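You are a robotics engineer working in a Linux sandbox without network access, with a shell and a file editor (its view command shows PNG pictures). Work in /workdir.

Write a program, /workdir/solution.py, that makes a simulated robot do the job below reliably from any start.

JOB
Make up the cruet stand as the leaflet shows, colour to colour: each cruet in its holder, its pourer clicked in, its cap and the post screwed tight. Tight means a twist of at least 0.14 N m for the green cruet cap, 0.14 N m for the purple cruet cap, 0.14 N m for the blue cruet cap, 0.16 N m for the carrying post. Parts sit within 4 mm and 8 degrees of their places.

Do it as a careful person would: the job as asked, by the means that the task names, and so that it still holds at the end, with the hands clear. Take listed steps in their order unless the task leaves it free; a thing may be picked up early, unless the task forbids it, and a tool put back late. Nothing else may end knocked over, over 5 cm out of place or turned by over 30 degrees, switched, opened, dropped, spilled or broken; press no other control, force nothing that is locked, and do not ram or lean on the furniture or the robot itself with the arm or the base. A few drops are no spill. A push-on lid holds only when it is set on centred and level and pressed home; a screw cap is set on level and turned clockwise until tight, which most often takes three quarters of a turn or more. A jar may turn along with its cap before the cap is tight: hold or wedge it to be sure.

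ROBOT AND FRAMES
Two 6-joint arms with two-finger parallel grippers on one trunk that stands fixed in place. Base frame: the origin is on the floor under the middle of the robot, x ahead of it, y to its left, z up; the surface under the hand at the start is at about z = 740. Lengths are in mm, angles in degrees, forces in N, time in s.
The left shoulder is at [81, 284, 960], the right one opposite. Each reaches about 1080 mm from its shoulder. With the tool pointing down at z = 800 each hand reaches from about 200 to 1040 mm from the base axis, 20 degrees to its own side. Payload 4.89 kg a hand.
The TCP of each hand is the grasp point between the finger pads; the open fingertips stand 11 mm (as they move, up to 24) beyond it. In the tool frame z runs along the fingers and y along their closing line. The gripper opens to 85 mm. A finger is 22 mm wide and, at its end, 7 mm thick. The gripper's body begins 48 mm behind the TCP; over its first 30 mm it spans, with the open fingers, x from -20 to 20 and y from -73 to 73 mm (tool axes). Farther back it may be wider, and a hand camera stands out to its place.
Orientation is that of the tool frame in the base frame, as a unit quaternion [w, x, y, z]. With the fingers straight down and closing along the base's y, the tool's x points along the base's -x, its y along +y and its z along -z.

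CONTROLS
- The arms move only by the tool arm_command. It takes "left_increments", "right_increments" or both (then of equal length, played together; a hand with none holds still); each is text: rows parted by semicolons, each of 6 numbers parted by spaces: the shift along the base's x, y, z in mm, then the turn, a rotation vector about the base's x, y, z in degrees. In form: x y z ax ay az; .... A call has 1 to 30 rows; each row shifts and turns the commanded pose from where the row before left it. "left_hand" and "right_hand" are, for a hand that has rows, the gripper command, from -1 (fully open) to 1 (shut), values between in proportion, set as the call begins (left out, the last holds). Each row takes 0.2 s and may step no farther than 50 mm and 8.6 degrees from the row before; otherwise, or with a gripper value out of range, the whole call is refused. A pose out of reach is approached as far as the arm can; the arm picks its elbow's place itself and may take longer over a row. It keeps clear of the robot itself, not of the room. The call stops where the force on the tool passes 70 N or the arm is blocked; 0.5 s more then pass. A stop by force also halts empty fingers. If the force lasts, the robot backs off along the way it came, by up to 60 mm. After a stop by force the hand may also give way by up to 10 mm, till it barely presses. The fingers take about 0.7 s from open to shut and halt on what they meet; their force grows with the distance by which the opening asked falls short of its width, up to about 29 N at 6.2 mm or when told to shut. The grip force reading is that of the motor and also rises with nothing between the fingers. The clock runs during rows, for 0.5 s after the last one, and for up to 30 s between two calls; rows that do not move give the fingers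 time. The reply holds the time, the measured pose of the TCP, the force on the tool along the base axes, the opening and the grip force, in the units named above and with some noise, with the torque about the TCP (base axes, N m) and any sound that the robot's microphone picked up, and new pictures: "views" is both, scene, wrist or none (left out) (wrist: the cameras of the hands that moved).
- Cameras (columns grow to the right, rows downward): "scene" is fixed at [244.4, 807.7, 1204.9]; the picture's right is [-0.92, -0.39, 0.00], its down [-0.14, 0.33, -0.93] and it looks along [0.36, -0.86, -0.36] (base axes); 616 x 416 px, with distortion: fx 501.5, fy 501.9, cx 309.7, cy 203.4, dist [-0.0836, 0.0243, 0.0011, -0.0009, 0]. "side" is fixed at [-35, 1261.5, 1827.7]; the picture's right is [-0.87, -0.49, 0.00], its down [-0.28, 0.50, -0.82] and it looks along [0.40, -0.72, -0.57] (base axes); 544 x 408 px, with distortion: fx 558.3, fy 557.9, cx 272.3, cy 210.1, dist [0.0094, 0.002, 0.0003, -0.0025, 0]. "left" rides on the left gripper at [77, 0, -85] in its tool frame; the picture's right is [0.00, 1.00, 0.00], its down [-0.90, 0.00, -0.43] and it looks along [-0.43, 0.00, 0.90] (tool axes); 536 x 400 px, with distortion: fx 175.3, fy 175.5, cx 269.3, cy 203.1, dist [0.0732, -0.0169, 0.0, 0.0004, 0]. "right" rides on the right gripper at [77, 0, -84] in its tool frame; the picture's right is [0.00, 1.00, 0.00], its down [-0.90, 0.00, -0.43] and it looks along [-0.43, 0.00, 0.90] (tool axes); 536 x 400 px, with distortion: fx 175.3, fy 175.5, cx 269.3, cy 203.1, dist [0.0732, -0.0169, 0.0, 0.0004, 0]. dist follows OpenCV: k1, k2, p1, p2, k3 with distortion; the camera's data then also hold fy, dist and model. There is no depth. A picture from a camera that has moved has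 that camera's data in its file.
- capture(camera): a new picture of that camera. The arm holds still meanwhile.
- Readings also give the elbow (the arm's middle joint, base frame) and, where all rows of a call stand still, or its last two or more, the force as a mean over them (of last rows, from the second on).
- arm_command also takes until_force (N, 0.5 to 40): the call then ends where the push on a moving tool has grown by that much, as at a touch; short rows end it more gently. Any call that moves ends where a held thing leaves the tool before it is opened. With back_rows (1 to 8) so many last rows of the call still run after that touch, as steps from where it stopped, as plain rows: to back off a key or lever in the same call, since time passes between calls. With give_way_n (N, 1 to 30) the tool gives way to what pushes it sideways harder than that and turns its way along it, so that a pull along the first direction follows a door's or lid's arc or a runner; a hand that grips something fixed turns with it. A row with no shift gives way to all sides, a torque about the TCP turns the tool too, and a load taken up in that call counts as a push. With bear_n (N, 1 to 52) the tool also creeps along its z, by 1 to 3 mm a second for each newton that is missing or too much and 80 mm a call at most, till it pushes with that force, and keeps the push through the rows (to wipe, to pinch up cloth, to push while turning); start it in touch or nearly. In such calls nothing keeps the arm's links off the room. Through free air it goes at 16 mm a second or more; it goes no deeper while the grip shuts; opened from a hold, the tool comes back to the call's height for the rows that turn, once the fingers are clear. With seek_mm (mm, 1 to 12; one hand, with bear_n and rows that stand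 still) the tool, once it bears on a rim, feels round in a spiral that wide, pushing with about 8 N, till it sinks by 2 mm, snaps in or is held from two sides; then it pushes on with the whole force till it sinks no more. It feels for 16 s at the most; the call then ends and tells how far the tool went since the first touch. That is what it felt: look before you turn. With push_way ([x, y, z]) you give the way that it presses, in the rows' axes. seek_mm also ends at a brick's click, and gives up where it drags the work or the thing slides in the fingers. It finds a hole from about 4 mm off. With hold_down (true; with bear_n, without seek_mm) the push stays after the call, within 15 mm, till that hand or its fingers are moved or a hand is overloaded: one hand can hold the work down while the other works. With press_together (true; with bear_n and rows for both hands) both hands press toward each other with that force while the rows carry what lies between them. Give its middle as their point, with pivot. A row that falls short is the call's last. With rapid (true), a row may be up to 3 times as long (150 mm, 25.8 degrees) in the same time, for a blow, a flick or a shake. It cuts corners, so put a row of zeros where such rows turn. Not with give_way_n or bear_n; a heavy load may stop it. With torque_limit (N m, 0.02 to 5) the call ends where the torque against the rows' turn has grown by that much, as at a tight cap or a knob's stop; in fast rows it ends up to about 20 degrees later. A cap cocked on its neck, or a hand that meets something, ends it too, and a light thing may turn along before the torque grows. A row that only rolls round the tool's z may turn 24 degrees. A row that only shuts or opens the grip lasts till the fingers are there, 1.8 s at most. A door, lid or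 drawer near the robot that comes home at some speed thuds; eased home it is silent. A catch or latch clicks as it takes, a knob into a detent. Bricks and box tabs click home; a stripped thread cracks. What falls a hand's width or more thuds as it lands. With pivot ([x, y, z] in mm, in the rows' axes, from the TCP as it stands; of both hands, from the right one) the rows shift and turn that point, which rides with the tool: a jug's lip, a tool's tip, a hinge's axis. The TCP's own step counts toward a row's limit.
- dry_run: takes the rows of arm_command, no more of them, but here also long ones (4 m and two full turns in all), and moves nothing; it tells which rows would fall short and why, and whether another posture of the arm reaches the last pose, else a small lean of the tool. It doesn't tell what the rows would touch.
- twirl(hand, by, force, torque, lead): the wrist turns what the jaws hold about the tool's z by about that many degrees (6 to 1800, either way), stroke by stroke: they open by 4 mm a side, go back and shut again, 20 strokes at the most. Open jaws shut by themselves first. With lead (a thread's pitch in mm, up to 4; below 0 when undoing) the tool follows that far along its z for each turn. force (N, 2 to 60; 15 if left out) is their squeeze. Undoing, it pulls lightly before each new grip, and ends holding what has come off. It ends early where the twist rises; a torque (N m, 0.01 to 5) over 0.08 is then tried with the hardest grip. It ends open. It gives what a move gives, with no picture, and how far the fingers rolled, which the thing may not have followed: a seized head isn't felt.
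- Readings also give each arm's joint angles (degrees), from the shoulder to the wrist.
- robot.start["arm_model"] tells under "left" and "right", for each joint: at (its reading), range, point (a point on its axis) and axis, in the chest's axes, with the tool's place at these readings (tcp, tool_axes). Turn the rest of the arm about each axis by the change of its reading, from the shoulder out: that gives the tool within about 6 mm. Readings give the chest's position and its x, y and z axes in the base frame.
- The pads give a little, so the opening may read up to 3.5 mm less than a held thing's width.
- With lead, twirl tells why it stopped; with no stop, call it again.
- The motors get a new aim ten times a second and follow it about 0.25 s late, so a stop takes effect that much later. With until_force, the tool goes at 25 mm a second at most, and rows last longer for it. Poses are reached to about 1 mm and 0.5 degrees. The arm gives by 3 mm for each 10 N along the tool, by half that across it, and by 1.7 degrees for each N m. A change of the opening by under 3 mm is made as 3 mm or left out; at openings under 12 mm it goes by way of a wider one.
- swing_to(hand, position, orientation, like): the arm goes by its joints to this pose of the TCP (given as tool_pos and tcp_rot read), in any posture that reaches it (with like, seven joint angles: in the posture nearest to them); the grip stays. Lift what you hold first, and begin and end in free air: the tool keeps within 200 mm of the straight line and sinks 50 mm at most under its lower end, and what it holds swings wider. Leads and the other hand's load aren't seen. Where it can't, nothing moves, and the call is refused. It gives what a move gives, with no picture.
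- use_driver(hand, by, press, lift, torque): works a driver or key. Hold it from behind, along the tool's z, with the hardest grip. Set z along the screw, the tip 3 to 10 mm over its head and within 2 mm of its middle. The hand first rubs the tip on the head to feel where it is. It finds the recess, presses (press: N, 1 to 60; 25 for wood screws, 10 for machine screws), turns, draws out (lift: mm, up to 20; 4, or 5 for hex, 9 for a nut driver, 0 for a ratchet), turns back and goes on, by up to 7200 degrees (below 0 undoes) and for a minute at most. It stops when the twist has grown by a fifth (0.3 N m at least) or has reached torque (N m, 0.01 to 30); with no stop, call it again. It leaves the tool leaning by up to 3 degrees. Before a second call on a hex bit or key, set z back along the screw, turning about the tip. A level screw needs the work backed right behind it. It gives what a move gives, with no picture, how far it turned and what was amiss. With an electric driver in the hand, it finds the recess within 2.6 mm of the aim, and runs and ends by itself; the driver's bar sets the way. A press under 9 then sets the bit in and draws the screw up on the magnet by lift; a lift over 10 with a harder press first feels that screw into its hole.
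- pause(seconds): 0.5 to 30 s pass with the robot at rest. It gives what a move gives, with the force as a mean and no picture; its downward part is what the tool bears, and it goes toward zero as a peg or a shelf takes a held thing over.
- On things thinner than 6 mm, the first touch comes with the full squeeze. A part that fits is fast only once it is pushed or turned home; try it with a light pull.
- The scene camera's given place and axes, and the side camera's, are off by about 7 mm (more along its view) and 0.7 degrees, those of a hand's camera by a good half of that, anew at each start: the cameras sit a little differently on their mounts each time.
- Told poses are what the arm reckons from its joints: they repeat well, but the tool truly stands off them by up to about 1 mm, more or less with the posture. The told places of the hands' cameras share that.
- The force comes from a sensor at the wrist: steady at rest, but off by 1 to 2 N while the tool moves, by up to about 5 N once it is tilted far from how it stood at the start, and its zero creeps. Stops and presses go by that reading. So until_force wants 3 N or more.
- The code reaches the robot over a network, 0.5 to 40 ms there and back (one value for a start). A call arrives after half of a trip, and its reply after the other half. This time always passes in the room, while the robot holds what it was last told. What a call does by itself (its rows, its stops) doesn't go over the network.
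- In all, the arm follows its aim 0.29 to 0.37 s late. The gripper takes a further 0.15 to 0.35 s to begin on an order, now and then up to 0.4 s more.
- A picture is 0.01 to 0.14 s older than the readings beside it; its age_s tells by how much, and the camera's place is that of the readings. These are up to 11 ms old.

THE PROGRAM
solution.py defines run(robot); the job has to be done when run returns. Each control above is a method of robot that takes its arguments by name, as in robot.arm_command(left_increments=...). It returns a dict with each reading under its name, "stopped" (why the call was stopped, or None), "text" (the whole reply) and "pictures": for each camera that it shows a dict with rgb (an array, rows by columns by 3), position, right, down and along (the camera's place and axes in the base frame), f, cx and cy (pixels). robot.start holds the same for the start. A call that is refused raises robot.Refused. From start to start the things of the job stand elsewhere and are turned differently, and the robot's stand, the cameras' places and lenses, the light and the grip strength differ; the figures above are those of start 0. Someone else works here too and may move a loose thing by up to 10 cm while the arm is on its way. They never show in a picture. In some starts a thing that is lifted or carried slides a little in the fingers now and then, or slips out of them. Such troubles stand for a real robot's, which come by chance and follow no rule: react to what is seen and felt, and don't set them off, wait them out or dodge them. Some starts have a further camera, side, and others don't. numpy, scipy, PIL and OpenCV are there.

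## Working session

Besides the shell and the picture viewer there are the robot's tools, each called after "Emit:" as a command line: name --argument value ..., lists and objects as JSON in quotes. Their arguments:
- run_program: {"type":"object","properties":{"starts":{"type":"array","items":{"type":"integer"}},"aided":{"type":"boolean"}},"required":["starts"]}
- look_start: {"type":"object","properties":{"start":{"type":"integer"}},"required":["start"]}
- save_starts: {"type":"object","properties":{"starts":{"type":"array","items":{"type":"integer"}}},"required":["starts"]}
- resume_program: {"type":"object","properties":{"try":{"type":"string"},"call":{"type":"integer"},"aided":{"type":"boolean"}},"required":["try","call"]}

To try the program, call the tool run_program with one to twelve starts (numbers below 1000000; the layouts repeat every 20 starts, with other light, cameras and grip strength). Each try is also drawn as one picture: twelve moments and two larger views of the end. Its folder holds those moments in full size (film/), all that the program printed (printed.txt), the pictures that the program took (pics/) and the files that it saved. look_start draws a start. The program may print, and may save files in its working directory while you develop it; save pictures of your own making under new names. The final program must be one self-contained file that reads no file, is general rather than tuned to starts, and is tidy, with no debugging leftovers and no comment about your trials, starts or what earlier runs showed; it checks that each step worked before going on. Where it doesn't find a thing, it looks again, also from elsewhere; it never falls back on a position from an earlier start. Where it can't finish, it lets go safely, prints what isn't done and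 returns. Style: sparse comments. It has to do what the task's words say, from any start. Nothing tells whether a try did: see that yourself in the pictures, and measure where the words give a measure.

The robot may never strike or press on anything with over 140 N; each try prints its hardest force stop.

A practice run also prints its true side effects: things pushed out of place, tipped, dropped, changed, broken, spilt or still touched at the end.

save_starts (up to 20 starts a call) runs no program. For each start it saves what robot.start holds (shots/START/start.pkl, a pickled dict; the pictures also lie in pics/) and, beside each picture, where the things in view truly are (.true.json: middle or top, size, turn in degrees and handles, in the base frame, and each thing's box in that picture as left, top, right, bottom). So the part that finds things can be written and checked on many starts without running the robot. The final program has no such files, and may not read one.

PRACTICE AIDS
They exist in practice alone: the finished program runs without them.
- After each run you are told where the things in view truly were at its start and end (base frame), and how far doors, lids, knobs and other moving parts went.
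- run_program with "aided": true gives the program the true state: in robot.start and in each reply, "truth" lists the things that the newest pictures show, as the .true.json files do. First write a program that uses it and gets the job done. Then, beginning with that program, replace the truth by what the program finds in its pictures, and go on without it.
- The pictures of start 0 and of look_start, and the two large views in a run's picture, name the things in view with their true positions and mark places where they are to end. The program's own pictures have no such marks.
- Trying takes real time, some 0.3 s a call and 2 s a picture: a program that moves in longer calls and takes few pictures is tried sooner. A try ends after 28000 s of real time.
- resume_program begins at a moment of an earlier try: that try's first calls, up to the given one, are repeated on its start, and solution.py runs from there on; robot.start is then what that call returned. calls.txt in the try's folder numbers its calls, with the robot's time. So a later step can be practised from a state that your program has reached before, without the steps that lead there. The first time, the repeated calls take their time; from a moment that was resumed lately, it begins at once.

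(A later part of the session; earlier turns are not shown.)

Emit:
run_program --starts '[260,261,263,265,267,272,276,278]' --aided true

```text
start 260: the program ran to its end; ended at 1507 s after 745 calls; force stops 0; side effects: none; picture: runs/021_start260/film.png
truly, at the start (base frame, mm): cruet stand middle [647.0, 73.0, 758.0], turned -96.0 degrees; light soy cruet middle [569.0, 269.0, 800.0], turned -81.0 degrees; dark soy cruet middle [553.0, 368.0, 800.0], turned -81.0 degrees; vinegar cruet middle [668.0, 286.0, 800.0], turned -81.0 degrees; green pourer middle [555.0, -97.0, 758.0], turned 90.0 degrees; green cruet cap middle [650.0, -165.0, 764.0], turned 90.0 degrees; purple pourer middle [555.0, -165.0, 758.0], turned 90.0 degrees; purple cruet cap middle [650.0, -233.0, 764.0], turned 90.0 degrees; blue pourer middle [559.0, -314.0, 751.0], turned 126.0 degrees; blue cruet cap middle [650.0, -97.0, 764.0], turned 90.0 degrees; carrying post middle [655.0, 390.0, 839.0], turned 99.0 degrees; orange tray middle [605.0, -165.0, 747.0], turned -90.0 degrees; cream tray middle [610.0, 327.0, 752.0], turned -81.0 degrees
truly, at the end (base frame, mm): cruet stand middle [648.0, 73.0, 758.0], turned -96.0 degrees; light soy cruet middle [624.0, 126.0, 812.0], turned -69.0 degrees; dark soy cruet middle [613.0, 26.0, 812.0], turned -129.0 degrees; vinegar cruet middle [705.0, 66.0, 812.0], turned 81.0 degrees; green pourer middle [624.0, 126.0, 875.0], turned 118.0 degrees; green cruet cap middle [624.0, 126.0, 874.0], turned -45.0 degrees; purple pourer middle [613.0, 26.0, 875.0], turned 57.0 degrees; purple cruet cap middle [613.0, 26.0, 874.0], turned 87.0 degrees; blue pourer middle [705.0, 66.0, 875.0], turned -57.0 degrees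; blue cruet cap middle [705.0, 66.0, 874.0], turned 71.0 degrees; carrying post middle [648.0, 73.0, 851.0], turned 127.0 degrees; cream tray middle [610.0, 327.0, 752.0], turned -81.0 degrees; orange tray middle [605.0, -165.0, 747.0], turned -90.0 degrees
the blue cruet left the fingers
the purple cruet slid down in the fingers
the blue pourer left the fingers
the blue cap left the fingers
the green cap left the fingers
the post left the fingers
The cruet stand is made up.

start 261: the program ran to its end; ended at 1500 s after 716 calls; force stops 0; side effects: none; picture: runs/021_start261/film.png
truly, at the start (base frame, mm): cruet stand middle [619.0, -10.0, 758.0], turned -90.0 degrees; light soy cruet middle [606.0, 230.0, 800.0], turned -108.0 degrees; dark soy cruet middle [636.0, 325.0, 800.0], turned -108.0 degrees; vinegar cruet middle [701.0, 200.0, 800.0], turned -108.0 degrees; green pourer middle [605.0, -197.0, 758.0], turned 90.0 degrees; green cruet cap middle [700.0, -265.0, 764.0], turned 90.0 degrees; purple pourer middle [605.0, -265.0, 758.0], turned 90.0 degrees; purple cruet cap middle [700.0, -333.0, 764.0], turned 90.0 degrees; blue pourer middle [563.0, -286.0, 755.0], turned -70.0 degrees; blue cruet cap middle [700.0, -197.0, 764.0], turned 90.0 degrees; carrying post middle [738.0, 298.0, 839.0], turned 72.0 degrees; orange tray middle [655.0, -265.0, 747.0], turned -90.0 degrees; leaflet middle [930.0, -15.0, 873.0], turned -90.0 degrees; cream tray middle [669.0, 263.0, 752.0], turned -108.0 degrees
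truly, at the end (base frame, mm): cruet stand middle [619.0, -10.0, 758.0], turned -90.0 degrees; light soy cruet middle [590.0, 40.0, 812.0], turned -62.0 degrees; dark soy cruet middle [590.0, -61.0, 812.0], turned -122.0 degrees; vinegar cruet middle [677.0, -10.0, 812.0], turned -92.0 degrees; green pourer middle [590.0, 40.0, 875.0], turned 118.0 degrees; green cruet cap middle [590.0, 40.0, 874.0], turned 88.0 degrees; purple pourer middle [590.0, -61.0, 875.0], turned 58.0 degrees; purple cruet cap middle [590.0, -61.0, 874.0], turned 87.0 degrees; blue pourer middle [677.0, -10.0, 875.0], turned 172.0 degrees; blue cruet cap middle [677.0, -10.0, 874.0], turned -98.0 degrees; carrying post middle [619.0, -10.0, 851.0], turned 92.0 degrees; orange tray middle [655.0, -265.0, 747.0], turned -90.0 degrees; cream tray middle [670.0, 265.0, 752.0], turned -108.0 degrees
the purple cruet left the fingers
the green cruet left the fingers
the blue pourer left the fingers
the blue cap left the fingers
the green cap left the fingers
the post left the fingers
The cruet stand is made up.

start 263: the program ran to its end; ended at 1514 s after 702 calls; force stops 0; side effects: none; picture: runs/021_start263/film.png
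truly, at the start (base frame, mm): cruet stand middle [602.0, -11.0, 758.0], turned -99.0 degrees; light soy cruet middle [557.0, 188.0, 800.0], turned -87.0 degrees; dark soy cruet middle [553.0, 288.0, 800.0], turned -87.0 degrees; vinegar cruet middle [657.0, 193.0, 800.0], turned -87.0 degrees; green pourer middle [559.0, -188.0, 758.0], turned 87.0 degrees; green cruet cap middle [650.0, -261.0, 764.0], turned 87.0 degrees; purple pourer middle [555.0, -256.0, 758.0], turned 87.0 degrees; purple cruet cap middle [647.0, -329.0, 764.0], turned 87.0 degrees; blue pourer middle [541.0, -349.0, 755.0], turned -30.0 degrees; blue cruet cap middle [654.0, -193.0, 764.0], turned 87.0 degrees; carrying post middle [657.0, 298.0, 839.0], turned 93.0 degrees; orange tray middle [605.0, -259.0, 747.0], turned -93.0 degrees; cream tray middle [605.0, 241.0, 752.0], turned -87.0 degrees
truly, at the end (base frame, mm): cruet stand middle [602.0, -11.0, 758.0], turned -99.0 degrees; light soy cruet middle [581.0, 43.0, 812.0], turned 108.0 degrees; dark soy cruet middle [566.0, -56.0, 812.0], turned -42.0 degrees; vinegar cruet middle [659.0, -20.0, 812.0], turned -102.0 degrees; green pourer middle [581.0, 43.0, 875.0], turned 90.0 degrees; green cruet cap middle [581.0, 43.0, 874.0], turned 83.0 degrees; purple pourer middle [566.0, -56.0, 875.0], turned 47.0 degrees; purple cruet cap middle [566.0, -56.0, 874.0], turned 84.0 degrees; blue pourer middle [659.0, -20.0, 875.0], turned 93.0 degrees; blue cruet cap middle [659.0, -20.0, 874.0], turned 82.0 degrees; carrying post middle [602.0, -11.0, 851.0], turned 100.0 degrees; orange tray middle [605.0, -259.0, 747.0], turned -93.0 degrees; cream tray middle [605.0, 241.0, 752.0], turned -87.0 degrees
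the purple cruet left the fingers
the green cruet left the fingers
the green cruet slid down in the fingers
the purple pourer left the fingers
the blue cap left the fingers
the green cap left the fingers
the post left the fingers
The cruet stand is made up.

start 265: the program ran to its end; ended at 1564 s after 765 calls; force stops 0; side effects: none; picture: runs/021_start265/film.png
truly, at the start (base frame, mm): cruet stand middle [732.0, -33.0, 758.0], turned -91.0 degrees; light soy cruet middle [734.0, 211.0, 800.0], turned -96.0 degrees; dark soy cruet middle [743.0, 310.0, 800.0], turned -96.0 degrees; vinegar cruet middle [833.0, 201.0, 800.0], turned -96.0 degrees; green pourer middle [705.0, -197.0, 758.0], turned 90.0 degrees; green cruet cap middle [800.0, -265.0, 764.0], turned 90.0 degrees; purple pourer middle [705.0, -265.0, 758.0], turned 90.0 degrees; purple cruet cap middle [800.0, -333.0, 764.0], turned 90.0 degrees; blue pourer middle [697.0, -342.0, 755.0], turned 119.0 degrees; blue cruet cap middle [800.0, -197.0, 764.0], turned 90.0 degrees; carrying post middle [848.0, 305.0, 839.0], turned 84.0 degrees; orange tray middle [755.0, -265.0, 747.0], turned -90.0 degrees; cream tray middle [788.0, 256.0, 752.0], turned -96.0 degrees
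truly, at the end (base frame, mm): cruet stand middle [732.0, -33.0, 758.0], turned -91.0 degrees; light soy cruet middle [705.0, 18.0, 812.0], turned -64.0 degrees; dark soy cruet middle [702.0, -82.0, 812.0], turned 56.0 degrees; vinegar cruet middle [790.0, -34.0, 812.0], turned -94.0 degrees; green pourer middle [705.0, 18.0, 875.0], turned 118.0 degrees; green cruet cap middle [705.0, 18.0, 874.0], turned 170.0 degrees; purple pourer middle [702.0, -82.0, 875.0], turned -157.0 degrees; purple cruet cap middle [702.0, -82.0, 874.0], turned 85.0 degrees; blue pourer middle [790.0, -34.0, 875.0], turned 77.0 degrees; blue cruet cap middle [790.0, -34.0, 874.0], turned 88.0 degrees; carrying post middle [732.0, -33.0, 851.0], turned 81.0 degrees
the blue cruet slid down in the fingers
the purple cruet left the fingers
the purple pourer left the fingers
the green cap left the fingers
the purple cap left the fingers
the post left the fingers
The cruet stand is made up.

start 267: the program ran to its end; ended at 1376 s after 673 calls; force stops 0; side effects: none; picture: runs/021_start267/film.png
truly, at the start (base frame, mm): cruet stand middle [599.0, -62.0, 758.0], turned -89.0 degrees; light soy cruet middle [557.0, 143.0, 800.0], turned -89.0 degrees; dark soy cruet middle [555.0, 243.0, 800.0], turned -89.0 degrees; vinegar cruet middle [657.0, 144.0, 800.0], turned -89.0 degrees; green pourer middle [571.0, -233.0, 758.0], turned 85.0 degrees; green cruet cap middle [660.0, -308.0, 764.0], turned 85.0 degrees; purple pourer middle [566.0, -300.0, 758.0], turned 85.0 degrees; purple cruet cap middle [655.0, -376.0, 764.0], turned 85.0 degrees; blue pourer middle [465.0, -434.0, 751.0], turned -23.0 degrees; blue cruet cap middle [666.0, -240.0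, 764.0], turned 85.0 degrees; carrying post middle [660.0, 249.0, 839.0], turned 91.0 degrees; cream tray middle [606.0, 193.0, 752.0], turned -89.0 degrees; orange tray middle [616.0, -304.0, 747.0], turned -95.0 degrees; leaflet middle [863.0, -98.0, 873.0], turned -87.0 degrees
truly, at the end (base frame, mm): cruet stand middle [599.0, -62.0, 758.0], turned -89.0 degrees; light soy cruet middle [569.0, -12.0, 812.0], turned -62.0 degrees; dark soy cruet middle [571.0, -113.0, 812.0], turned -122.0 degrees; vinegar cruet middle [657.0, -61.0, 812.0], turned -92.0 degrees; green pourer middle [569.0, -12.0, 875.0], turned 111.0 degrees; green cruet cap middle [569.0, -12.0, 874.0], turned 102.0 degrees; purple pourer middle [571.0, -113.0, 875.0], turned 68.0 degrees; purple cruet cap middle [571.0, -113.0, 874.0], turned 81.0 degrees; blue pourer middle [657.0, -61.0, 875.0], turned 166.0 degrees; blue cruet cap middle [657.0, -61.0, 874.0], turned 83.0 degrees; carrying post middle [599.0, -62.0, 851.0], turned 97.0 degrees; orange tray middle [616.0, -304.0, 747.0], turned -95.0 degrees; cream tray middle [606.0, 193.0, 752.0], turned -89.0 degrees
the blue cruet slid down in the fingers
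the purple cruet left the fingers
the blue pourer left the fingers
the green cap left the fingers
the purple cap left the fingers
the post left the fingers
The cruet stand is made up.

start 272: the program ran to its end; ended at 1531 s after 729 calls; force stops 0; side effects: none; picture: runs/021_start272/film.png
truly, at the start (base frame, mm): cruet stand middle [631.0, -10.0, 758.0], turned -95.0 degrees; light soy cruet middle [554.0, 189.0, 800.0], turned -89.0 degrees; dark soy cruet middle [551.0, 289.0, 800.0], turned -89.0 degrees; vinegar cruet middle [654.0, 192.0, 800.0], turned -89.0 degrees; green pourer middle [570.0, -204.0, 758.0], turned 80.0 degrees; green cruet cap middle [652.0, -288.0, 764.0], turned 80.0 degrees; purple pourer middle [559.0, -271.0, 758.0], turned 80.0 degrees; purple cruet cap middle [640.0, -355.0, 764.0], turned 80.0 degrees; blue pourer middle [466.0, -378.0, 751.0], turned -84.0 degrees; blue cruet cap middle [664.0, -221.0, 764.0], turned 80.0 degrees; carrying post middle [656.0, 297.0, 839.0], turned 91.0 degrees; cream tray middle [602.0, 240.0, 752.0], turned -89.0 degrees; orange tray middle [608.0, -280.0, 747.0], turned -100.0 degrees; leaflet middle [860.0, 44.0, 873.0], turned -90.0 degrees
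truly, at the end (base frame, mm): cruet stand middle [631.0, -10.0, 758.0], turned -95.0 degrees; light soy cruet middle [607.0, 42.0, 812.0], turned 112.0 degrees; dark soy cruet middle [597.0, -58.0, 812.0], turned -128.0 degrees; vinegar cruet middle [689.0, -16.0, 812.0], turned -98.0 degrees; green pourer middle [607.0, 42.0, 875.0], turned 46.0 degrees; green cruet cap middle [607.0, 42.0, 874.0], turned 75.0 degrees; purple pourer middle [597.0, -58.0, 875.0], turned 42.0 degrees; purple cruet cap middle [597.0, -58.0, 874.0], turned 72.0 degrees; blue pourer middle [689.0, -16.0, 875.0], turned 76.0 degrees; blue cruet cap middle [689.0, -16.0, 874.0], turned -111.0 degrees; carrying post middle [631.0, -10.0, 851.0], turned 20.0 degrees; orange tray middle [608.0, -280.0, 747.0], turned -100.0 degrees; cream tray middle [605.0, 247.0, 752.0], turned -90.0 degrees
the purple cruet left the fingers
the green cruet left the fingers
the green pourer left the fingers
the blue cap left the fingers
the purple cap left the fingers
the post left the fingers
The cruet stand is made up.

start 276: the program ran to its end; ended at 1576 s after 770 calls; force stops 0; side effects: none; picture: runs/021_start276/film.png
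truly, at the start (base frame, mm): cruet stand middle [689.0, -13.0, 758.0], turned 77.0 degrees; light soy cruet middle [705.0, 185.0, 800.0], turned -90.0 degrees; dark soy cruet middle [705.0, 285.0, 800.0], turned -90.0 degrees; vinegar cruet middle [805.0, 185.0, 800.0], turned -90.0 degrees; green pourer middle [724.0, -215.0, 758.0], turned 95.0 degrees; green cruet cap middle [825.0, -273.0, 764.0], turned 95.0 degrees; purple pourer middle [730.0, -282.0, 758.0], turned 95.0 degrees; purple cruet cap middle [831.0, -341.0, 764.0], turned 95.0 degrees; blue pourer middle [564.0, -313.0, 751.0], turned -92.0 degrees; blue cruet cap middle [818.0, -206.0, 764.0], turned 95.0 degrees; carrying post middle [810.0, 290.0, 839.0], turned 90.0 degrees; orange tray middle [780.0, -278.0, 747.0], turned -85.0 degrees; cream tray middle [755.0, 235.0, 752.0], turned -90.0 degrees
truly, at the end (base frame, mm): cruet stand middle [689.0, -13.0, 758.0], turned 76.0 degrees; light soy cruet middle [705.0, -69.0, 812.0], turned -76.0 degrees; dark soy cruet middle [729.0, 29.0, 812.0], turned -136.0 degrees; vinegar cruet middle [633.0, 1.0, 812.0], turned -106.0 degrees; green pourer middle [705.0, -69.0, 875.0], turned 94.0 degrees; green cruet cap middle [705.0, -69.0, 874.0], turned 108.0 degrees; purple pourer middle [729.0, 29.0, 875.0], turned 94.0 degrees; purple cruet cap middle [729.0, 29.0, 874.0], turned 92.0 degrees; blue pourer middle [633.0, 1.0, 875.0], turned -26.0 degrees; blue cruet cap middle [633.0, 1.0, 874.0], turned -18.0 degrees; carrying post middle [689.0, -13.0, 851.0], turned 80.0 degrees
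the green cruet slid down in the fingers
the green cruet slid down in the fingers
the purple cruet left the fingers
the blue pourer left the fingers
the blue cap left the fingers
the fingers met something at the blue cap
the fingers met something at the blue cap
the fingers met something at the blue cap
the green cap left the fingers
the post left the fingers
The cruet stand is made up.

start 278: the program ran to its end; ended at 1329 s after 648 calls; force stops 0; side effects: none; picture: runs/021_start278/film.png
truly, at the start (base frame, mm): cruet stand middle [638.0, 48.0, 758.0], turned -85.0 degrees; light soy cruet middle [557.0, 260.0, 800.0], turned -95.0 degrees; dark soy cruet middle [565.0, 360.0, 800.0], turned -95.0 degrees; vinegar cruet middle [657.0, 252.0, 800.0], turned -95.0 degrees; green pourer middle [554.0, -147.0, 758.0], turned 91.0 degrees; green cruet cap middle [651.0, -213.0, 764.0], turned 91.0 degrees; purple pourer middle [556.0, -215.0, 758.0], turned 91.0 degrees; purple cruet cap middle [652.0, -281.0, 764.0], turned 91.0 degrees; blue pourer middle [456.0, -276.0, 751.0], turned 169.0 degrees; blue cruet cap middle [649.0, -145.0, 764.0], turned 91.0 degrees; carrying post middle [670.0, 356.0, 839.0], turned 85.0 degrees; cream tray middle [611.0, 306.0, 752.0], turned -95.0 degrees; orange tray middle [606.0, -214.0, 747.0], turned -89.0 degrees
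truly, at the end (base frame, mm): cruet stand middle [638.0, 48.0, 758.0], turned -85.0 degrees; light soy cruet middle [605.0, 96.0, 812.0], turned -58.0 degrees; dark soy cruet middle [613.0, -4.0, 812.0], turned -118.0 degrees; vinegar cruet middle [696.0, 53.0, 812.0], turned -88.0 degrees; green pourer middle [605.0, 96.0, 875.0], turned 122.0 degrees; green cruet cap middle [605.0, 96.0, 874.0], turned 46.0 degrees; purple pourer middle [613.0, -4.0, 875.0], turned 59.0 degrees; purple cruet cap middle [613.0, -4.0, 874.0], turned 90.0 degrees; blue pourer middle [696.0, 53.0, 875.0], turned 58.0 degrees; blue cruet cap middle [696.0, 53.0, 874.0], turned 119.0 degrees; carrying post middle [638.0, 48.0, 851.0], turned 86.0 degrees; cream tray middle [611.0, 306.0, 752.0], turned -95.0 degrees; orange tray middle [606.0, -214.0, 747.0], turned -89.0 degrees
the blue cruet slid down in the fingers
the purple cruet left the fingers
the blue pourer left the fingers
the green cap left the fingers
the purple cap left the fingers
the post left the fingers
The cruet stand is made up.
```

```bash
cd /workdir && ls && cat mk.sh && wc -l p1.py p2.py dbg.py && ls runs
```

```text
bias.py
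clk.py
col.py
dbg.py
ds.py
e1.py
e2.py
e3.py
e4.py
e5.py
e6.py
e7.py
fixL.npy
fixR.npy
fixes.pkl
inj.py
lib0.py
lib1.py
m1.py
m2.py
m3.py
mk.sh
mont.py
off.py
off2.py
p1.py
p1_015.py
p1_020.py
p2.py
p2_012.py
p2_015.py
p2_020.py
pics
reach.py
runs
shots
show_truth.py
slide.py
solution.py
st1.py
start0
sv.py
t1.py
t10.py
t11.py
t12.py
t13.py
t14.py
t15.py
t2.py
t20.py
t21.py
t22.py
t23.py
t24.py
t25.py
t26.py
t27.py
t28.py
t29.py
t3.py
t30.py
t31.py
t32.py
t4.py
t4f.py
t5.py
t6.py
t7.py
t8.py
t9.py
trk.py
v
vis0.py
vis1.py
x.py
#!/bin/sh
# mk.sh [dbg|save]: assemble solution.py
cat p1.py p2.py > solution.py
[ "$1" = save ] && echo "SAVE = True" >> solution.py
[ -n "$1" ] && cat dbg.py >> solution.py
[ -n "$2" ] && cat "$2" >> solution.py
python -m pyflakes solution.py 2>/dev/null | head; python -c "import ast;ast.parse(open('solution.py').read())"; wc -l solution.py
  523 p1.py
  739 p2.py
   76 dbg.py
 1338 total
002_start0
003_start0
004_start0
005_start0
006_start0
007_start0
008_start21
008_start22
008_start23
008_start24
008_start25
008_start26
008_start27
008_start28
009_start41
009_start42
009_start43
009_start44
009_start45
009_start46
009_start47
009_start48
009_start49
009_start50
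009_start51
009_start52
010_start60
010_start61
011_start63
011_start64
011_start66
011_start69
011_start73
011_start81
012_start100
012_start102
012_start107
012_start108
012_start110
012_start111
012_start112
012_start114
012_start83
012_start84
012_start85
012_start93
013_start107
014_start115
014_start116
014_start117
014_start118
014_start119
014_start121
014_start123
014_start126
014_start127
014_start128
014_start129
014_start130
015_start140
015_start141
015_start142
015_start144
015_start147
015_start149
015_start152
015_start153
015_start156
015_start158
016_start160
016_start161
016_start162
016_start163
016_start164
016_start165
016_start166
016_start167
016_start168
016_start169
016_start175
016_start182
018_start202
018_start204
018_start208
018_start209
018_start210
018_start211
018_start213
018_start214
018_start215
018_start217
018_start218
018_start219
019_start220
019_start221
019_start223
019_start225
019_start226
019_start227
019_start232
019_start236
020_start240
020_start241
020_start243
020_start245
020_start246
020_start247
020_start249
020_start250
020_start252
020_start254
020_start256
020_start257
021_start260
021_start261
021_start263
021_start265
021_start267
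021_start272
021_start276
021_start278
```

```bash
cd /workdir && cat p1.py
```

```text
"""Make up the cruet stand: cruets into their holders, pourers clicked in, caps and post screwed tight.

Lengths are in mm and angles in degrees. Every part is found by fitting its shape to the hand cameras' pictures.
"""
from copy import copy
from dataclasses import dataclass
from itertools import cycle, islice, product

import cv2
import numpy as np
from scipy.spatial.transform import Rotation

TABLE = 740.0
UP = np.array([0.0, 0.0, 1.0])
HOLDER_BEARINGS = {"blue": 0, "green": 120, "purple": 240}
HOLDER_RADIUS, STAND_DECK = 58.0, 16.0
CONTENTS = {"blue": "amber", "green": "dark", "purple": "dark"}

# Hue, its tolerance, and the ranges of saturation and of brightness, with the table top taken as white.
TINTS = {
    "blue": (218, 26, (0.25, 2), (0.12, 9)),
    "green": (130, 52, (0.27, 2), (0.12, 9)),
    "purple": (290, 44, (0.27, 2), (0.12, 9)),
    "amber": (38, 8, (0.42, 2), (0.35, 9)),
    "orange": (25, 8, (0.40, 2), (0.45, 9)),
    "cream": (40, 14, (0.14, 0.40), (0.55, 9)),
    "red": (10, 12, (0.36, 2), (0.04, 0.75)),
    "dark": (0, 360, (-1, 2), (-1, 0.52)),
    "white": (0, 360, (-1, 0.24), (0.40, 9)),
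}


class Trouble(Exception):
    """A step went wrong; it may be tried again."""


# ---------------------------------------------------------------- geometry

def spin(vector):
    return Rotation.from_rotvec(np.asarray(vector, float), degrees=True).as_matrix()


def turn(yaw):
    return spin([0, 0, yaw])


def wrap(angle, period=360):
    return (angle + period / 2) % period - period / 2


def bearing(vector):
    return float(np.degrees(np.arctan2(vector[1], vector[0])))


def length(vector):
    return float(np.linalg.norm(vector))


def ramp(value, width):
    return np.clip(value / width + 0.5, 0, 1)


def block(xs, ys, zs):
    """All combinations of the coordinates; with two of each, the corners of a box."""
    return np.array([(x, y, z) for x in xs for y in ys for z in zs], float)


def pillar(half, bottom, top):
    return block((-half, half), (-half, half), (bottom, top))


def lathe(*rings, count=24):
    a = np.linspace(0, 2 * np.pi, count, endpoint=False)
    return np.vstack([np.c_[r * np.cos(a), r * np.sin(a), np.full(count, z)] for r, z in rings])


def fourfold(points):
    return [points @ turn(yaw).T for yaw in (0, 90, 180, 270)]


def box_frames(boxes):
    """First corners, axes and sizes of boxes."""
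    boxes = np.reshape(boxes, (-1, 8, 3))
    edges = boxes[:, [4, 2, 1]] - boxes[:, :1]
    sizes = np.linalg.norm(edges, axis=2, keepdims=True)
    return boxes[:, 0, :, None], edges / sizes, sizes


def hidden(points, eye, boxes, margin=1.5):
    """Which points have one of the boxes between them and the eye."""
    corners, axes, sizes = box_frames(boxes)
    start, way = axes @ (eye[:, None] - corners), axes @ (points - eye).T + 1e-9
    a, b = (-margin - start) / way, (sizes + margin - start) / way
    enter, leave = np.minimum(a, b).max(1), np.maximum(a, b).min(1)
    return ((enter < leave) & (enter < 1) & (leave > 0)).any(0)


def gap(points, boxes):
    """The least distance from the points to the boxes, below zero inside."""
    corners, axes, sizes = box_frames(boxes)
    out = np.abs(axes @ (np.transpose(points) - corners) - sizes / 2) - sizes / 2
    return (np.linalg.norm(out.clip(0), axis=1) + out.max(1).clip(None, 0)).min(initial=np.inf)


# ---------------------------------------------------------------- the parts

@dataclass
class Shape:
    """A part in its own frame: origin under its middle, z up along its axis."""
    height: float
    width: float
    skins: list  # tint, convex pieces, the way they face
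    probes: list  # tint, points, weight: a coarse template for the search
    boxes: list
    period: float = 0  # turn after which it looks the same; 0 if round
    leans: tuple = ()  # the leans at which it rests when it has fallen over
    blind: tuple = ()  # its own boxes that cover its skins
    fallen_skins: list = None  # other skins, and another template, for when it lies with its x axis down
    fallen_probes: list = None

    def __post_init__(self):
        clouds = []
        for box in self.boxes:
            counts = np.ceil(box_frames(box)[2].ravel() / 7).astype(int) + 1
            grid = block(*(np.linspace(0, 1, n) for n in counts))
            points = box[0] + grid[(grid % 1 == 0).any(1)] @ (box[[4, 2, 1]] - box[0])
            if self.period != 90 and np.allclose(box.mean(0)[:2], 0):
                points[:, :2] *= np.minimum(1, box[7, 0] / np.hypot(points[:, :1], points[:, 1:2]).clip(1))
            clouds.append(points)
        self.cloud = np.vstack(clouds)
        self.loose, self.stubby = bool(self.leans), self.height < 1.5 * self.width


def stand_shape():
    skins, probes, boxes = [], [], [pillar(100, 0, STAND_DECK), pillar(4, STAND_DECK, 36)]
    for colour, yaw in HOLDER_BEARINGS.items():
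        def around(points):
            return [(p + [HOLDER_RADIUS, 0, 0]) @ turn(yaw).T for p in fourfold(points)]
        wall = [block((23.6, 27.1), (-27.1, 27.1), [15.2]), block([23.6], (-23.6, 23.6), [33]),
                block((25.4, 27.1), (-27.1, 27.1), [35.7])]
        skins.append((colour, around(np.vstack(wall)), None))
        probes += [(colour, np.vstack(around(block([25], (-18, 0, 18), [28]))), 1.2),
                   (colour, np.vstack(around(block([42], (-18, 18), [28]))), -0.9)]
        boxes += around(block((23.6, 27), (-27, 27), (STAND_DECK, 36)))
    return Shape(36, 200, skins, probes, boxes, period=360)


def cruet_shape(colour):
    def on_faces(half, bottom, top):
        return fourfold(block([22.6], (-half, half), (bottom, top)))

    def on_upper_face(ys, zs):
        return block([-22], ys, zs)
    contents, top = CONTENTS[colour], np.vstack(fourfold(block([21.9], (-19.2, 19.2), (81, 83))))
    ways, neck = fourfold(np.array([1.0, 0, 0])), pillar(12.5, 90, 113)
    body, shoulder = np.vstack([top, top * [1, 1, 0]]), lathe((20, 83), (13, 93))
    skins = [(contents, [top, shoulder], UP)]
    skins += [("white", [middle], way) for middle, way in zip(on_faces(16, 39.8, 64.2), ways)]
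    probes = [(contents, np.vstack(fourfold(block([18], (-17, 0), [82]))), 1.0),
              (contents, np.vstack(fourfold(block([29], (-15, 15), [82]))), -1.0)]
    fallen_probes = [(contents, on_upper_face((-14, 0, 14), (5, 15, 26, 78)), 1.0),
                     (contents, on_upper_face((-12, 12), (-8, 44, 60)), -1.0)]
    if contents == "dark":
        bands = zip(on_faces(17.6, 32.3, 39.8), on_faces(17.6, 64.2, 72))
        skins += [(colour, pair, way) for pair, way in zip(bands, ways)]
        probes += [(colour, np.vstack(fourfold(block([22.6], (-12, 0, 12), (36, 68)))), 4.0)]
        fallen_probes += [(colour, on_upper_face((-12, 0, 12), (36, 68)), 1.5)]
    else:  # against amber the label's thin bands blur to grey
        skins += [(colour + " white", [label], way) for label, way in zip(on_faces(17.6, 32.3, 72), ways)]
    return Shape(113, 45, skins, probes, [pillar(22.5, 0, 83), neck], period=90, leans=(90,), blind=(neck,),
                 fallen_skins=[(contents, [body, shoulder], None), *skins[1:]], fallen_probes=fallen_probes)


def round_shape(tint, pieces, core, shell, bare=(), leans=(90,)):
    solids = [lathe(*rings) for rings in pieces]
    boxes = [pillar(s[:, 0].max(), s[:, 2].min(), s[:, 2].max()) for s in solids] + list(bare)
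    probes = [(tint, lathe(*core, count=6), 1.0), (tint, lathe(*shell, count=8), -1.0)]
    corners = np.vstack(boxes)
    height, width = corners[:, 2].max(), 2 * corners[:, 0].max()
    return Shape(height, width, [(tint, solids, None)], probes, boxes, leans=leans)


def pourer_shape(colour):
    pieces = [((6.4, 0), (7.9, 2), (7.9, 9)), ((11.4, 9), (11.4, 17.2)), ((5.2, 17.2), (2.5, 29))]
    return round_shape(colour, pieces, core=((4, 3), (8, 13), (1, 23)), shell=((13, 0), (16, 13), (9, 26)),
                       leans=(90, 64, 128))


def cap_shape(colour):
    return round_shape(colour, [((17, 0), (17, 39), (16, 40))], core=((12, 6), (12, 34)), shell=((24, 6), (24, 34)))


def post_shape():
    knob = ((10.5, 151), (15.5, 156), (15.5, 185), (11.5, 189))
    shape = round_shape("red", [knob], core=((10, 158), (10, 182)), shell=((23, 158), (23, 182)),
                        bare=(pillar(9.5, 0, 25), pillar(4, 25, 150)))
    shape.fallen_probes = [*shape.probes, ("edge", block([0], [0], range(50, 140, 10)), 0.5)]
    return shape


def tray_shape(tint, height):
    sides = (0, height - 2)
    outer = np.vstack(fourfold(block([109], (-100, 100), sides)) + fourfold(block([106], [106], sides)))
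    probes = [(tint, np.vstack(fourfold(block([100], (-90, -30, 30, 90), [8]))), 1.0),
              (tint, np.vstack(fourfold(block([122], (-90, -30, 30, 90), [height - 6]))), -1.0)]
    rims = fourfold(block((106, 110), (-110, 110), (0, height)))
    return Shape(height, 220, [(tint, [outer], None)], probes, rims, period=90)


class Thing:
    def __init__(self, name, shape):
        self.name, self.shape = name, shape
        self.pos, self.rot = None, np.eye(3)

    def world(self, points):
        return np.asarray(points, float) @ self.rot.T + self.pos

    def at(self, height):
        return self.world([0, 0, height])

    @property
    def boxes(self):
        return [self.world(box) for box in self.shape.boxes]

    @property
    def middle(self):
        return self.at(self.shape.height / 2)

    @property
    def top(self):
        return self.world(self.shape.cloud)[:, 2].max()

    @property
    def bottom(self):
        return self.world(self.shape.cloud)[:, 2].min()

    @property
    def lean(self):
        return float(np.degrees(np.arccos(np.clip(self.rot[2, 2], -1, 1))))


def fingertip(opening):
    """How far the fingertips stand beyond the TCP."""
    return np.sqrt(57 ** 2 - (opening / 2 - 5.4) ** 2) - 32.7


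def hand_boxes(opening):
    """The fingers, gripper, camera and wrist, in the tool frame."""
    tip, half = fingertip(opening), opening / 2
    finger = [block((-11, 11), (half, half + 8), (tip - 22, tip)),
              block((-12, 12), (half, half + 18), (tip - 40, tip - 22)),
              block((-19, 19), (max(half - 12, 0), 56 + half * 0.42), (-90, tip - 40))]
    return finger + [box * [1, -1, 1] for box in finger] + [
        block((-20, 20), (-40, 40), (-80, -48)), block((-40, 40), (-45, 45), (-290, -78)),
        block((-57, -30), (-18, 18), (-120, -79)), block((62, 99), (-14, 14), (-115, -81))]


# ---------------------------------------------------------------- seeing

class Camera:
    """What is learnt about a hand camera: its white, and how it sits off its told place."""

    def __init__(self, rgb):
        self.white = np.median(rgb[20:150, 130:400].reshape(-1, 3), 0).astype(np.float32)
        self.error = np.zeros(6)


class Shot:
    def __init__(self, picture, camera, hand, load=None):
        self.camera, self.hand, self.load = camera, hand, load.boxes if load else []
        self.image = picture["rgb"].astype(np.float32) / camera.white
        self.hsv = cv2.cvtColor(cv2.GaussianBlur(self.image, (0, 0), 0.8), cv2.COLOR_RGB2HSV)
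        self.focal = np.array([picture["f"], picture.get("fy", picture["f"])])
        self.centre = np.array([picture["cx"], picture["cy"]])
        self.dist = picture.get("dist", [0] * 5)
        u, _, vt = np.linalg.svd(np.array([picture["right"], picture["down"], picture["along"]], float).T)
        self.told = np.array(picture["position"], float), u @ vt
        contrast = cv2.morphologyEx(self.hsv[..., 2], cv2.MORPH_GRADIENT, np.ones((7, 7)))
        self.tints = {"edge": ramp(contrast - 0.2, 0.2)}

    def pose(self):
        (eye, axes), error = self.told, self.camera.error
        return eye + axes @ error[:3], axes @ spin(error[3:])

    def plane(self, points):
        eye, axes = self.pose()
        local = (points - eye) @ axes
        return (local[:, :2] / local[:, 2:].clip(1)).clip(-1.6, 1.6)

    def project(self, points):
        x, y = self.plane(points).T
        k1, k2, p1, p2, k3 = self.dist
        r = np.minimum(x * x + y * y, 3.4)
        gain = 1 + r * (k1 + r * (k2 + r * k3))
        return np.c_[x * gain + 2 * p1 * x * y + p2 * (r + 2 * x * x),
                     y * gain + 2 * p2 * x * y + p1 * (r + 2 * y * y)] * self.focal + self.centre

    def shows(self, points, boxes=()):
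        pixels = self.project(points)
        inside = ((pixels > 6) & (pixels < np.array(self.image.shape[1::-1]) - 7)).all(1)
        return inside & ~hidden(points, self.pose()[0], [*self.hand, *self.load, *boxes])

    def tint(self, names):
        """How much each pixel shows one of the named tints."""
        if names not in self.tints:
            h, s, v = self.hsv.transpose(2, 0, 1)
            shares = [ramp(spread - np.abs(wrap(h - hue)), spread / 2) * ramp(np.minimum(s - pale, vivid - s), 0.16)
                      * ramp(v - dim, 0.08) * ramp(bright - v, 0.25)
                      for hue, spread, (pale, vivid), (dim, bright) in map(TINTS.get, names.split())]
            self.tints[names] = np.minimum(sum(shares), 1).astype(np.float32)
        return self.tints[names]

    def outline(self, pieces):
        """Points on the joint silhouette of convex pieces, and its outward normals in the picture."""
        hulls = []
        for piece in pieces:
            flat = self.plane(piece) * self.focal
            ring = cv2.convexHull(flat.astype(np.float32), returnPoints=False).ravel()
            sides = np.roll(flat[ring], -1, 0) - flat[ring]
            lengths = np.linalg.norm(sides, axis=1) + 1e-9
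            hulls.append((piece[ring], flat[ring], sides, lengths, sides[:, ::-1] * [1, -1] / lengths[:, None]))
        points, normals = [], []
        for hull in hulls:
            corners, flat, sides, lengths, outward = hull
            starts = np.r_[0, np.cumsum(lengths)]
            along = np.arange(1, starts[-1], max(2, starts[-1] / 150))
            i = np.searchsorted(starts, along) - 1
            share = ((along - starts[i]) / lengths[i])[:, None]
            free = np.ones(len(i), bool)
            for other in hulls:
                for step in (0.3, 2.0) if other is not hull else ():
                    beside = flat[i] + sides[i] * share + step * outward[i]
                    free &= (beside @ other[4].T - (other[4] * other[1]).sum(1)).max(1) > 0
            points.append((corners[i] + (np.roll(corners, -1, 0)[i] - corners[i]) * share)[free])
            normals.append(outward[i][free])
        return np.vstack(points), np.vstack(normals)

    def edges(self, tint, pixels, normals, reach):
        """How far along each normal the tint ends, and whether it does so within reach."""
        steps = np.arange(-reach - 2, reach + 2.01, 0.5)
        line = (pixels[:, None] + normals[:, None] * steps[:, None]).astype(np.float32)
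        colours = cv2.remap(self.image, line, None, cv2.INTER_CUBIC)
        tinted = cv2.remap(self.tint(tint), line, None, cv2.INTER_LINEAR)
        slope = np.linalg.norm(colours[:, 6:-2] - colours[:, 2:-6], axis=2)
        drop = ((tinted[:, :-8] + tinted[:, 1:-7]) / 2 - tinted[:, 8:]).clip(0)
        rows, best = np.arange(len(pixels)), np.argmax(slope * drop, 1)
        found = drop[rows, best] > 0.25
        for climb in (True, True, False):
            best = best.clip(1, slope.shape[1] - 2)
            a, b, c = near = [slope[rows, best + i] for i in (-1, 0, 1)]
            best = best + (np.argmax(near, 0) - 1) * climb
        return steps[4:-4][best] + np.clip((a - c) / np.minimum(a - 2 * b + c, -1e-6), -2, 2) / 4, found


def match(things, shots, others, reach):
    """Outline points of the things with the edges found near them, and the number of points in view."""
    matches, in_view = [], 0
    for shot in shots:
        eye = shot.pose()[0]
        for thing in things:
            cover = [box for other in [*others, *things] if other is not thing for box in other.boxes]
            cover += [thing.world(box) for box in thing.shape.blind]
            for tint, pieces, way in thing.lean > 45 and thing.shape.fallen_skins or thing.shape.skins:
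                pieces = [thing.world(piece) for piece in pieces]
                sight = eye - pieces[0].mean(0)
                if way is not None and sight @ thing.rot @ way < 0.3 * length(sight):
                    continue
                points, normals = shot.outline(pieces)
                seen = shot.shows(points, [box for box in cover if box[:, 2].max() > points[:, 2].min(initial=0)])
                if seen.any():
                    points, normals = points[seen], normals[seen]
                    pixels = shot.project(points)
                    offsets, found = shot.edges(tint, pixels, normals, reach)
                    targets = (pixels * normals).sum(1) + offsets
                    matches.append((shot, points[found], normals[found], targets[found]))
                    in_view += len(points)
    return matches, in_view


def fit(things, shots, others, give, reaches=(5, 3, 2), axes=np.eye(3), camera=None):
    """Move the things, as one body, onto their edges; returns the share of their outline that agrees.

    give holds the likely shift along and turn about the axes. A given camera's error is fitted as well.
    """
    pivot, homes = things[0].middle, [(thing.pos, thing.rot) for thing in things]
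    scale = np.r_[give, [4, 4, 4, 0.5, 0.5, 0.5] if camera else []].astype(float)
    first_error = camera.error if camera else None

    def apply(x):
        shift, rot = axes @ (x * scale)[:3], spin(axes @ (x * scale)[3:6])
        if camera:
            camera.error = first_error + (x * scale)[6:]
        return rot, pivot + shift - rot @ pivot

    def misses(x):
        rot, shift = apply(x)
        return np.concatenate([(shot.project(points @ rot.T + shift) * normals).sum(1) - targets
                               for shot, points, normals, targets in matches])

    x, quality = np.zeros(len(scale)), 0.0
    for reach in reaches:
        rot, shift = apply(x)
        matches, in_view = match(things, shots, others, reach)
        if sum(len(m[1]) for m in matches) < 12:
            return 0.0
        matches = [(shot, (points - shift) @ rot, normals, targets) for shot, points, normals, targets in matches]
        miss = misses(x)
        slopes = np.array([(misses(x + d) - miss) / 0.01 if s else 0 * miss
                           for s, d in zip(scale, np.eye(len(x)) * 0.01)]).T
        step = np.zeros(len(x))
        for spread in reach * np.array([1, 0.5, 0.3, 0.2, 0.2, 0.2]):
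            weighted = slopes.T / (1 + ((miss + slopes @ step) / spread) ** 2)
            step = -np.linalg.solve(weighted @ slopes + np.eye(len(x)), weighted @ miss + x)
        x = x + step
        quality = np.exp(-misses(x) ** 2 / 1.5).sum() / in_view
        rot, shift = apply(x)
        for thing, (pos, home_rot) in zip(things, homes):
            thing.pos, thing.rot = rot @ pos + shift, rot @ home_rot
    return float(quality)


class Template:
    """Scores a shape's coarse template at every cell of a patch of the table, over several pictures."""

    def __init__(self, shots, centre, span, step):
        self.shots, self.step, self.pad = shots, step, int(160 / step)
        self.xs, self.ys = (np.arange(c - s - 160, c + s + 160, step) for c, s in zip(centre, span))
        self.views, self.layers = {}, {}

    def layer(self, tint, z):
        """How much the pictures show the tint at each cell, at this height."""
        xs, ys = self.xs[::3], self.ys[::3]

        def fine(values):
            return cv2.warpAffine(values.reshape(len(xs), len(ys), -1).astype(np.float32), 3 * np.eye(2, 3),
                                  (len(self.ys), len(self.xs)), borderMode=cv2.BORDER_REPLICATE)
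        if z not in self.views:
            points = np.stack(np.meshgrid(xs, ys, [z], indexing="ij"), -1).reshape(-1, 3)
            self.views[z] = [(shot, shot.project(points), shot.shows(points)) for shot in self.shots]
        if (tint, z) not in self.layers:
            total = sum(cv2.remap(shot.tint(tint), fine(pixels), None, cv2.INTER_LINEAR) * fine(seen)
                        for shot, pixels, seen in self.views[z])
            self.layers[tint, z] = total / fine(sum(seen for _, _, seen in self.views[z]).clip(2))
        return self.layers[tint, z]

    def score(self, shape, rot, level):
        sums = {}
        for tint, points, weight in rot[2, 2] < 0.7 and shape.fallen_probes or shape.probes:
            for x, y, z in (points - shape.height / 2 * UP) @ rot.T:
                i, j = self.pad + round(x / self.step), self.pad + round(y / self.step)
                patch = self.layer(tint, 4 * round((level + z) / 4))[i:i - 2 * self.pad, j:j - 2 * self.pad]
                sums[tint] = sums.get(tint, 0) + weight / len(points) * patch
        return np.min(list(sums.values()), 0)

    def guesses(self, shape, leans, lift):
        """For each peak, best first: its score, the shape's middle there and its likely attitudes."""
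        if leans[0]:
            yaws, doubts = range(0, 360, 15 if shape.stubby else 5), range(0, 360, 60 if shape.stubby else 180)
        else:
            yaws = np.arange(0, shape.period or 1, 10 if shape.loose else 5)
            doubts = (0, 30, 60) if shape.loose and shape.period else (0,)
        level = TABLE + lift - ((shape.cloud - shape.height / 2 * UP) @ spin([0, leans[0], 0])[2]).min()
        scores = np.array([self.score(shape, turn(yaw) @ spin([0, leans[0], 0]), level) for yaw in yaws])
        best, clear = scores.max(0), round(20 / self.step)
        while best.max() > 0.12:
            i, j = np.unravel_index(best.argmax(), best.shape)
            yaw = yaws[scores[:, i, j].argmax()]
            yield (best[i, j], np.array([self.xs[i + self.pad], self.ys[j + self.pad], level]),
                   [turn(yaw + doubt) @ spin([0, lean, 0]) for doubt in doubts for lean in leans])
            best[max(i - clear, 0):i + clear + 1, max(j - clear, 0):j + clear + 1] = 0


def search(thing, template, others, thorough=False):
    """The quality of the thing's likeliest pose, and a copy of it there. A thorough search tries every lean."""
    shape, found = thing.shape, [(0.0, thing)]
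    cover = [box for other in others for box in other.boxes]
    taken = [box for other in others if other.shape.loose and shape.loose for box in other.boxes]

    def examine(guess, weight, askew=False):
        head = guess.at(0.8 * shape.height)[None]
        shots = sorted(template.shots, key=lambda shot: (not shot.shows(head)[0], length(shot.pose()[0] - head)))[:4]
        fallen, square = guess.lean > 10, bool(shape.period)
        tipping = 8 * (askew and fallen)
        give = 6, 6, 4 * shape.loose, 2 * tipping * square, tipping, 25 * (fallen or square)
        quality = fit([guess], shots, others, give, (8, 5, 3, 2) if askew else (5, 3, 2), turn(bearing(guess.rot[:, 2])))
        doubt = 0.04 * (abs(wrap(guess.lean, 90)) > 5)
        if askew:
            doubt = 0.07 + np.mean([hidden(guess.world(shape.cloud), shot.pose()[0], cover, 0) for shot in shots]) / 2
        if guess.bottom > TABLE - 6:
            found.append((weight * quality - doubt, guess))

    def scan(leans, lift, askew=False):
        peaks = (peak for peak in template.guesses(shape, leans, lift) if gap([peak[1]], taken) > 3)
        for score, middle, rots in islice(peaks, 1 + shape.stubby if askew else 3):
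            for rot, roll in product(rots, (0, 30, 60) if askew and shape.period else (0,)):
                guess = copy(thing)
                guess.pos, guess.rot = middle - rot[:, 2] * shape.height / 2, rot @ turn(roll)
                examine(guess, min(1, score / 0.35), askew)

    lifts = [2, STAND_DECK, 34]
    if thing.pos is not None:
        examine(copy(thing), 1)
        lifts += [thing.bottom - TABLE] * int(thing.bottom > TABLE + 50)
    scan((0,), 2 * shape.loose)
    if shape.loose:
        scan(shape.leans, 2)
    if thorough and max(quality for quality, _ in found) < 0.75:
        for lean, lift in product(range(0, 140, 22), lifts):
            scan((lean,), lift, askew=True)
    return max(found, key=lambda pair: pair[0])


def mouth_up(cap, shots):
    """Above zero if the pictures show the dark mouth where the cap's top should be, or no mouth at its foot."""
    evidence = 0.0
    for shot in shots:
        for height, way in ((0, -1), (cap.shape.height, 1)):
            sight, rings = shot.pose()[0] - cap.at(height), cap.world(lathe((9, height), (14.5, height)))
            if way * sight @ cap.rot[:, 2] > 0.4 * length(sight) and shot.shows(rings).all():
                columns, rows = shot.project(rings).round().astype(int).T
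                inside, rim = np.median(shot.hsv[rows, columns, 2].reshape(2, -1), 1)
                evidence += way * (0.85 - inside / rim)
    return evidence
```

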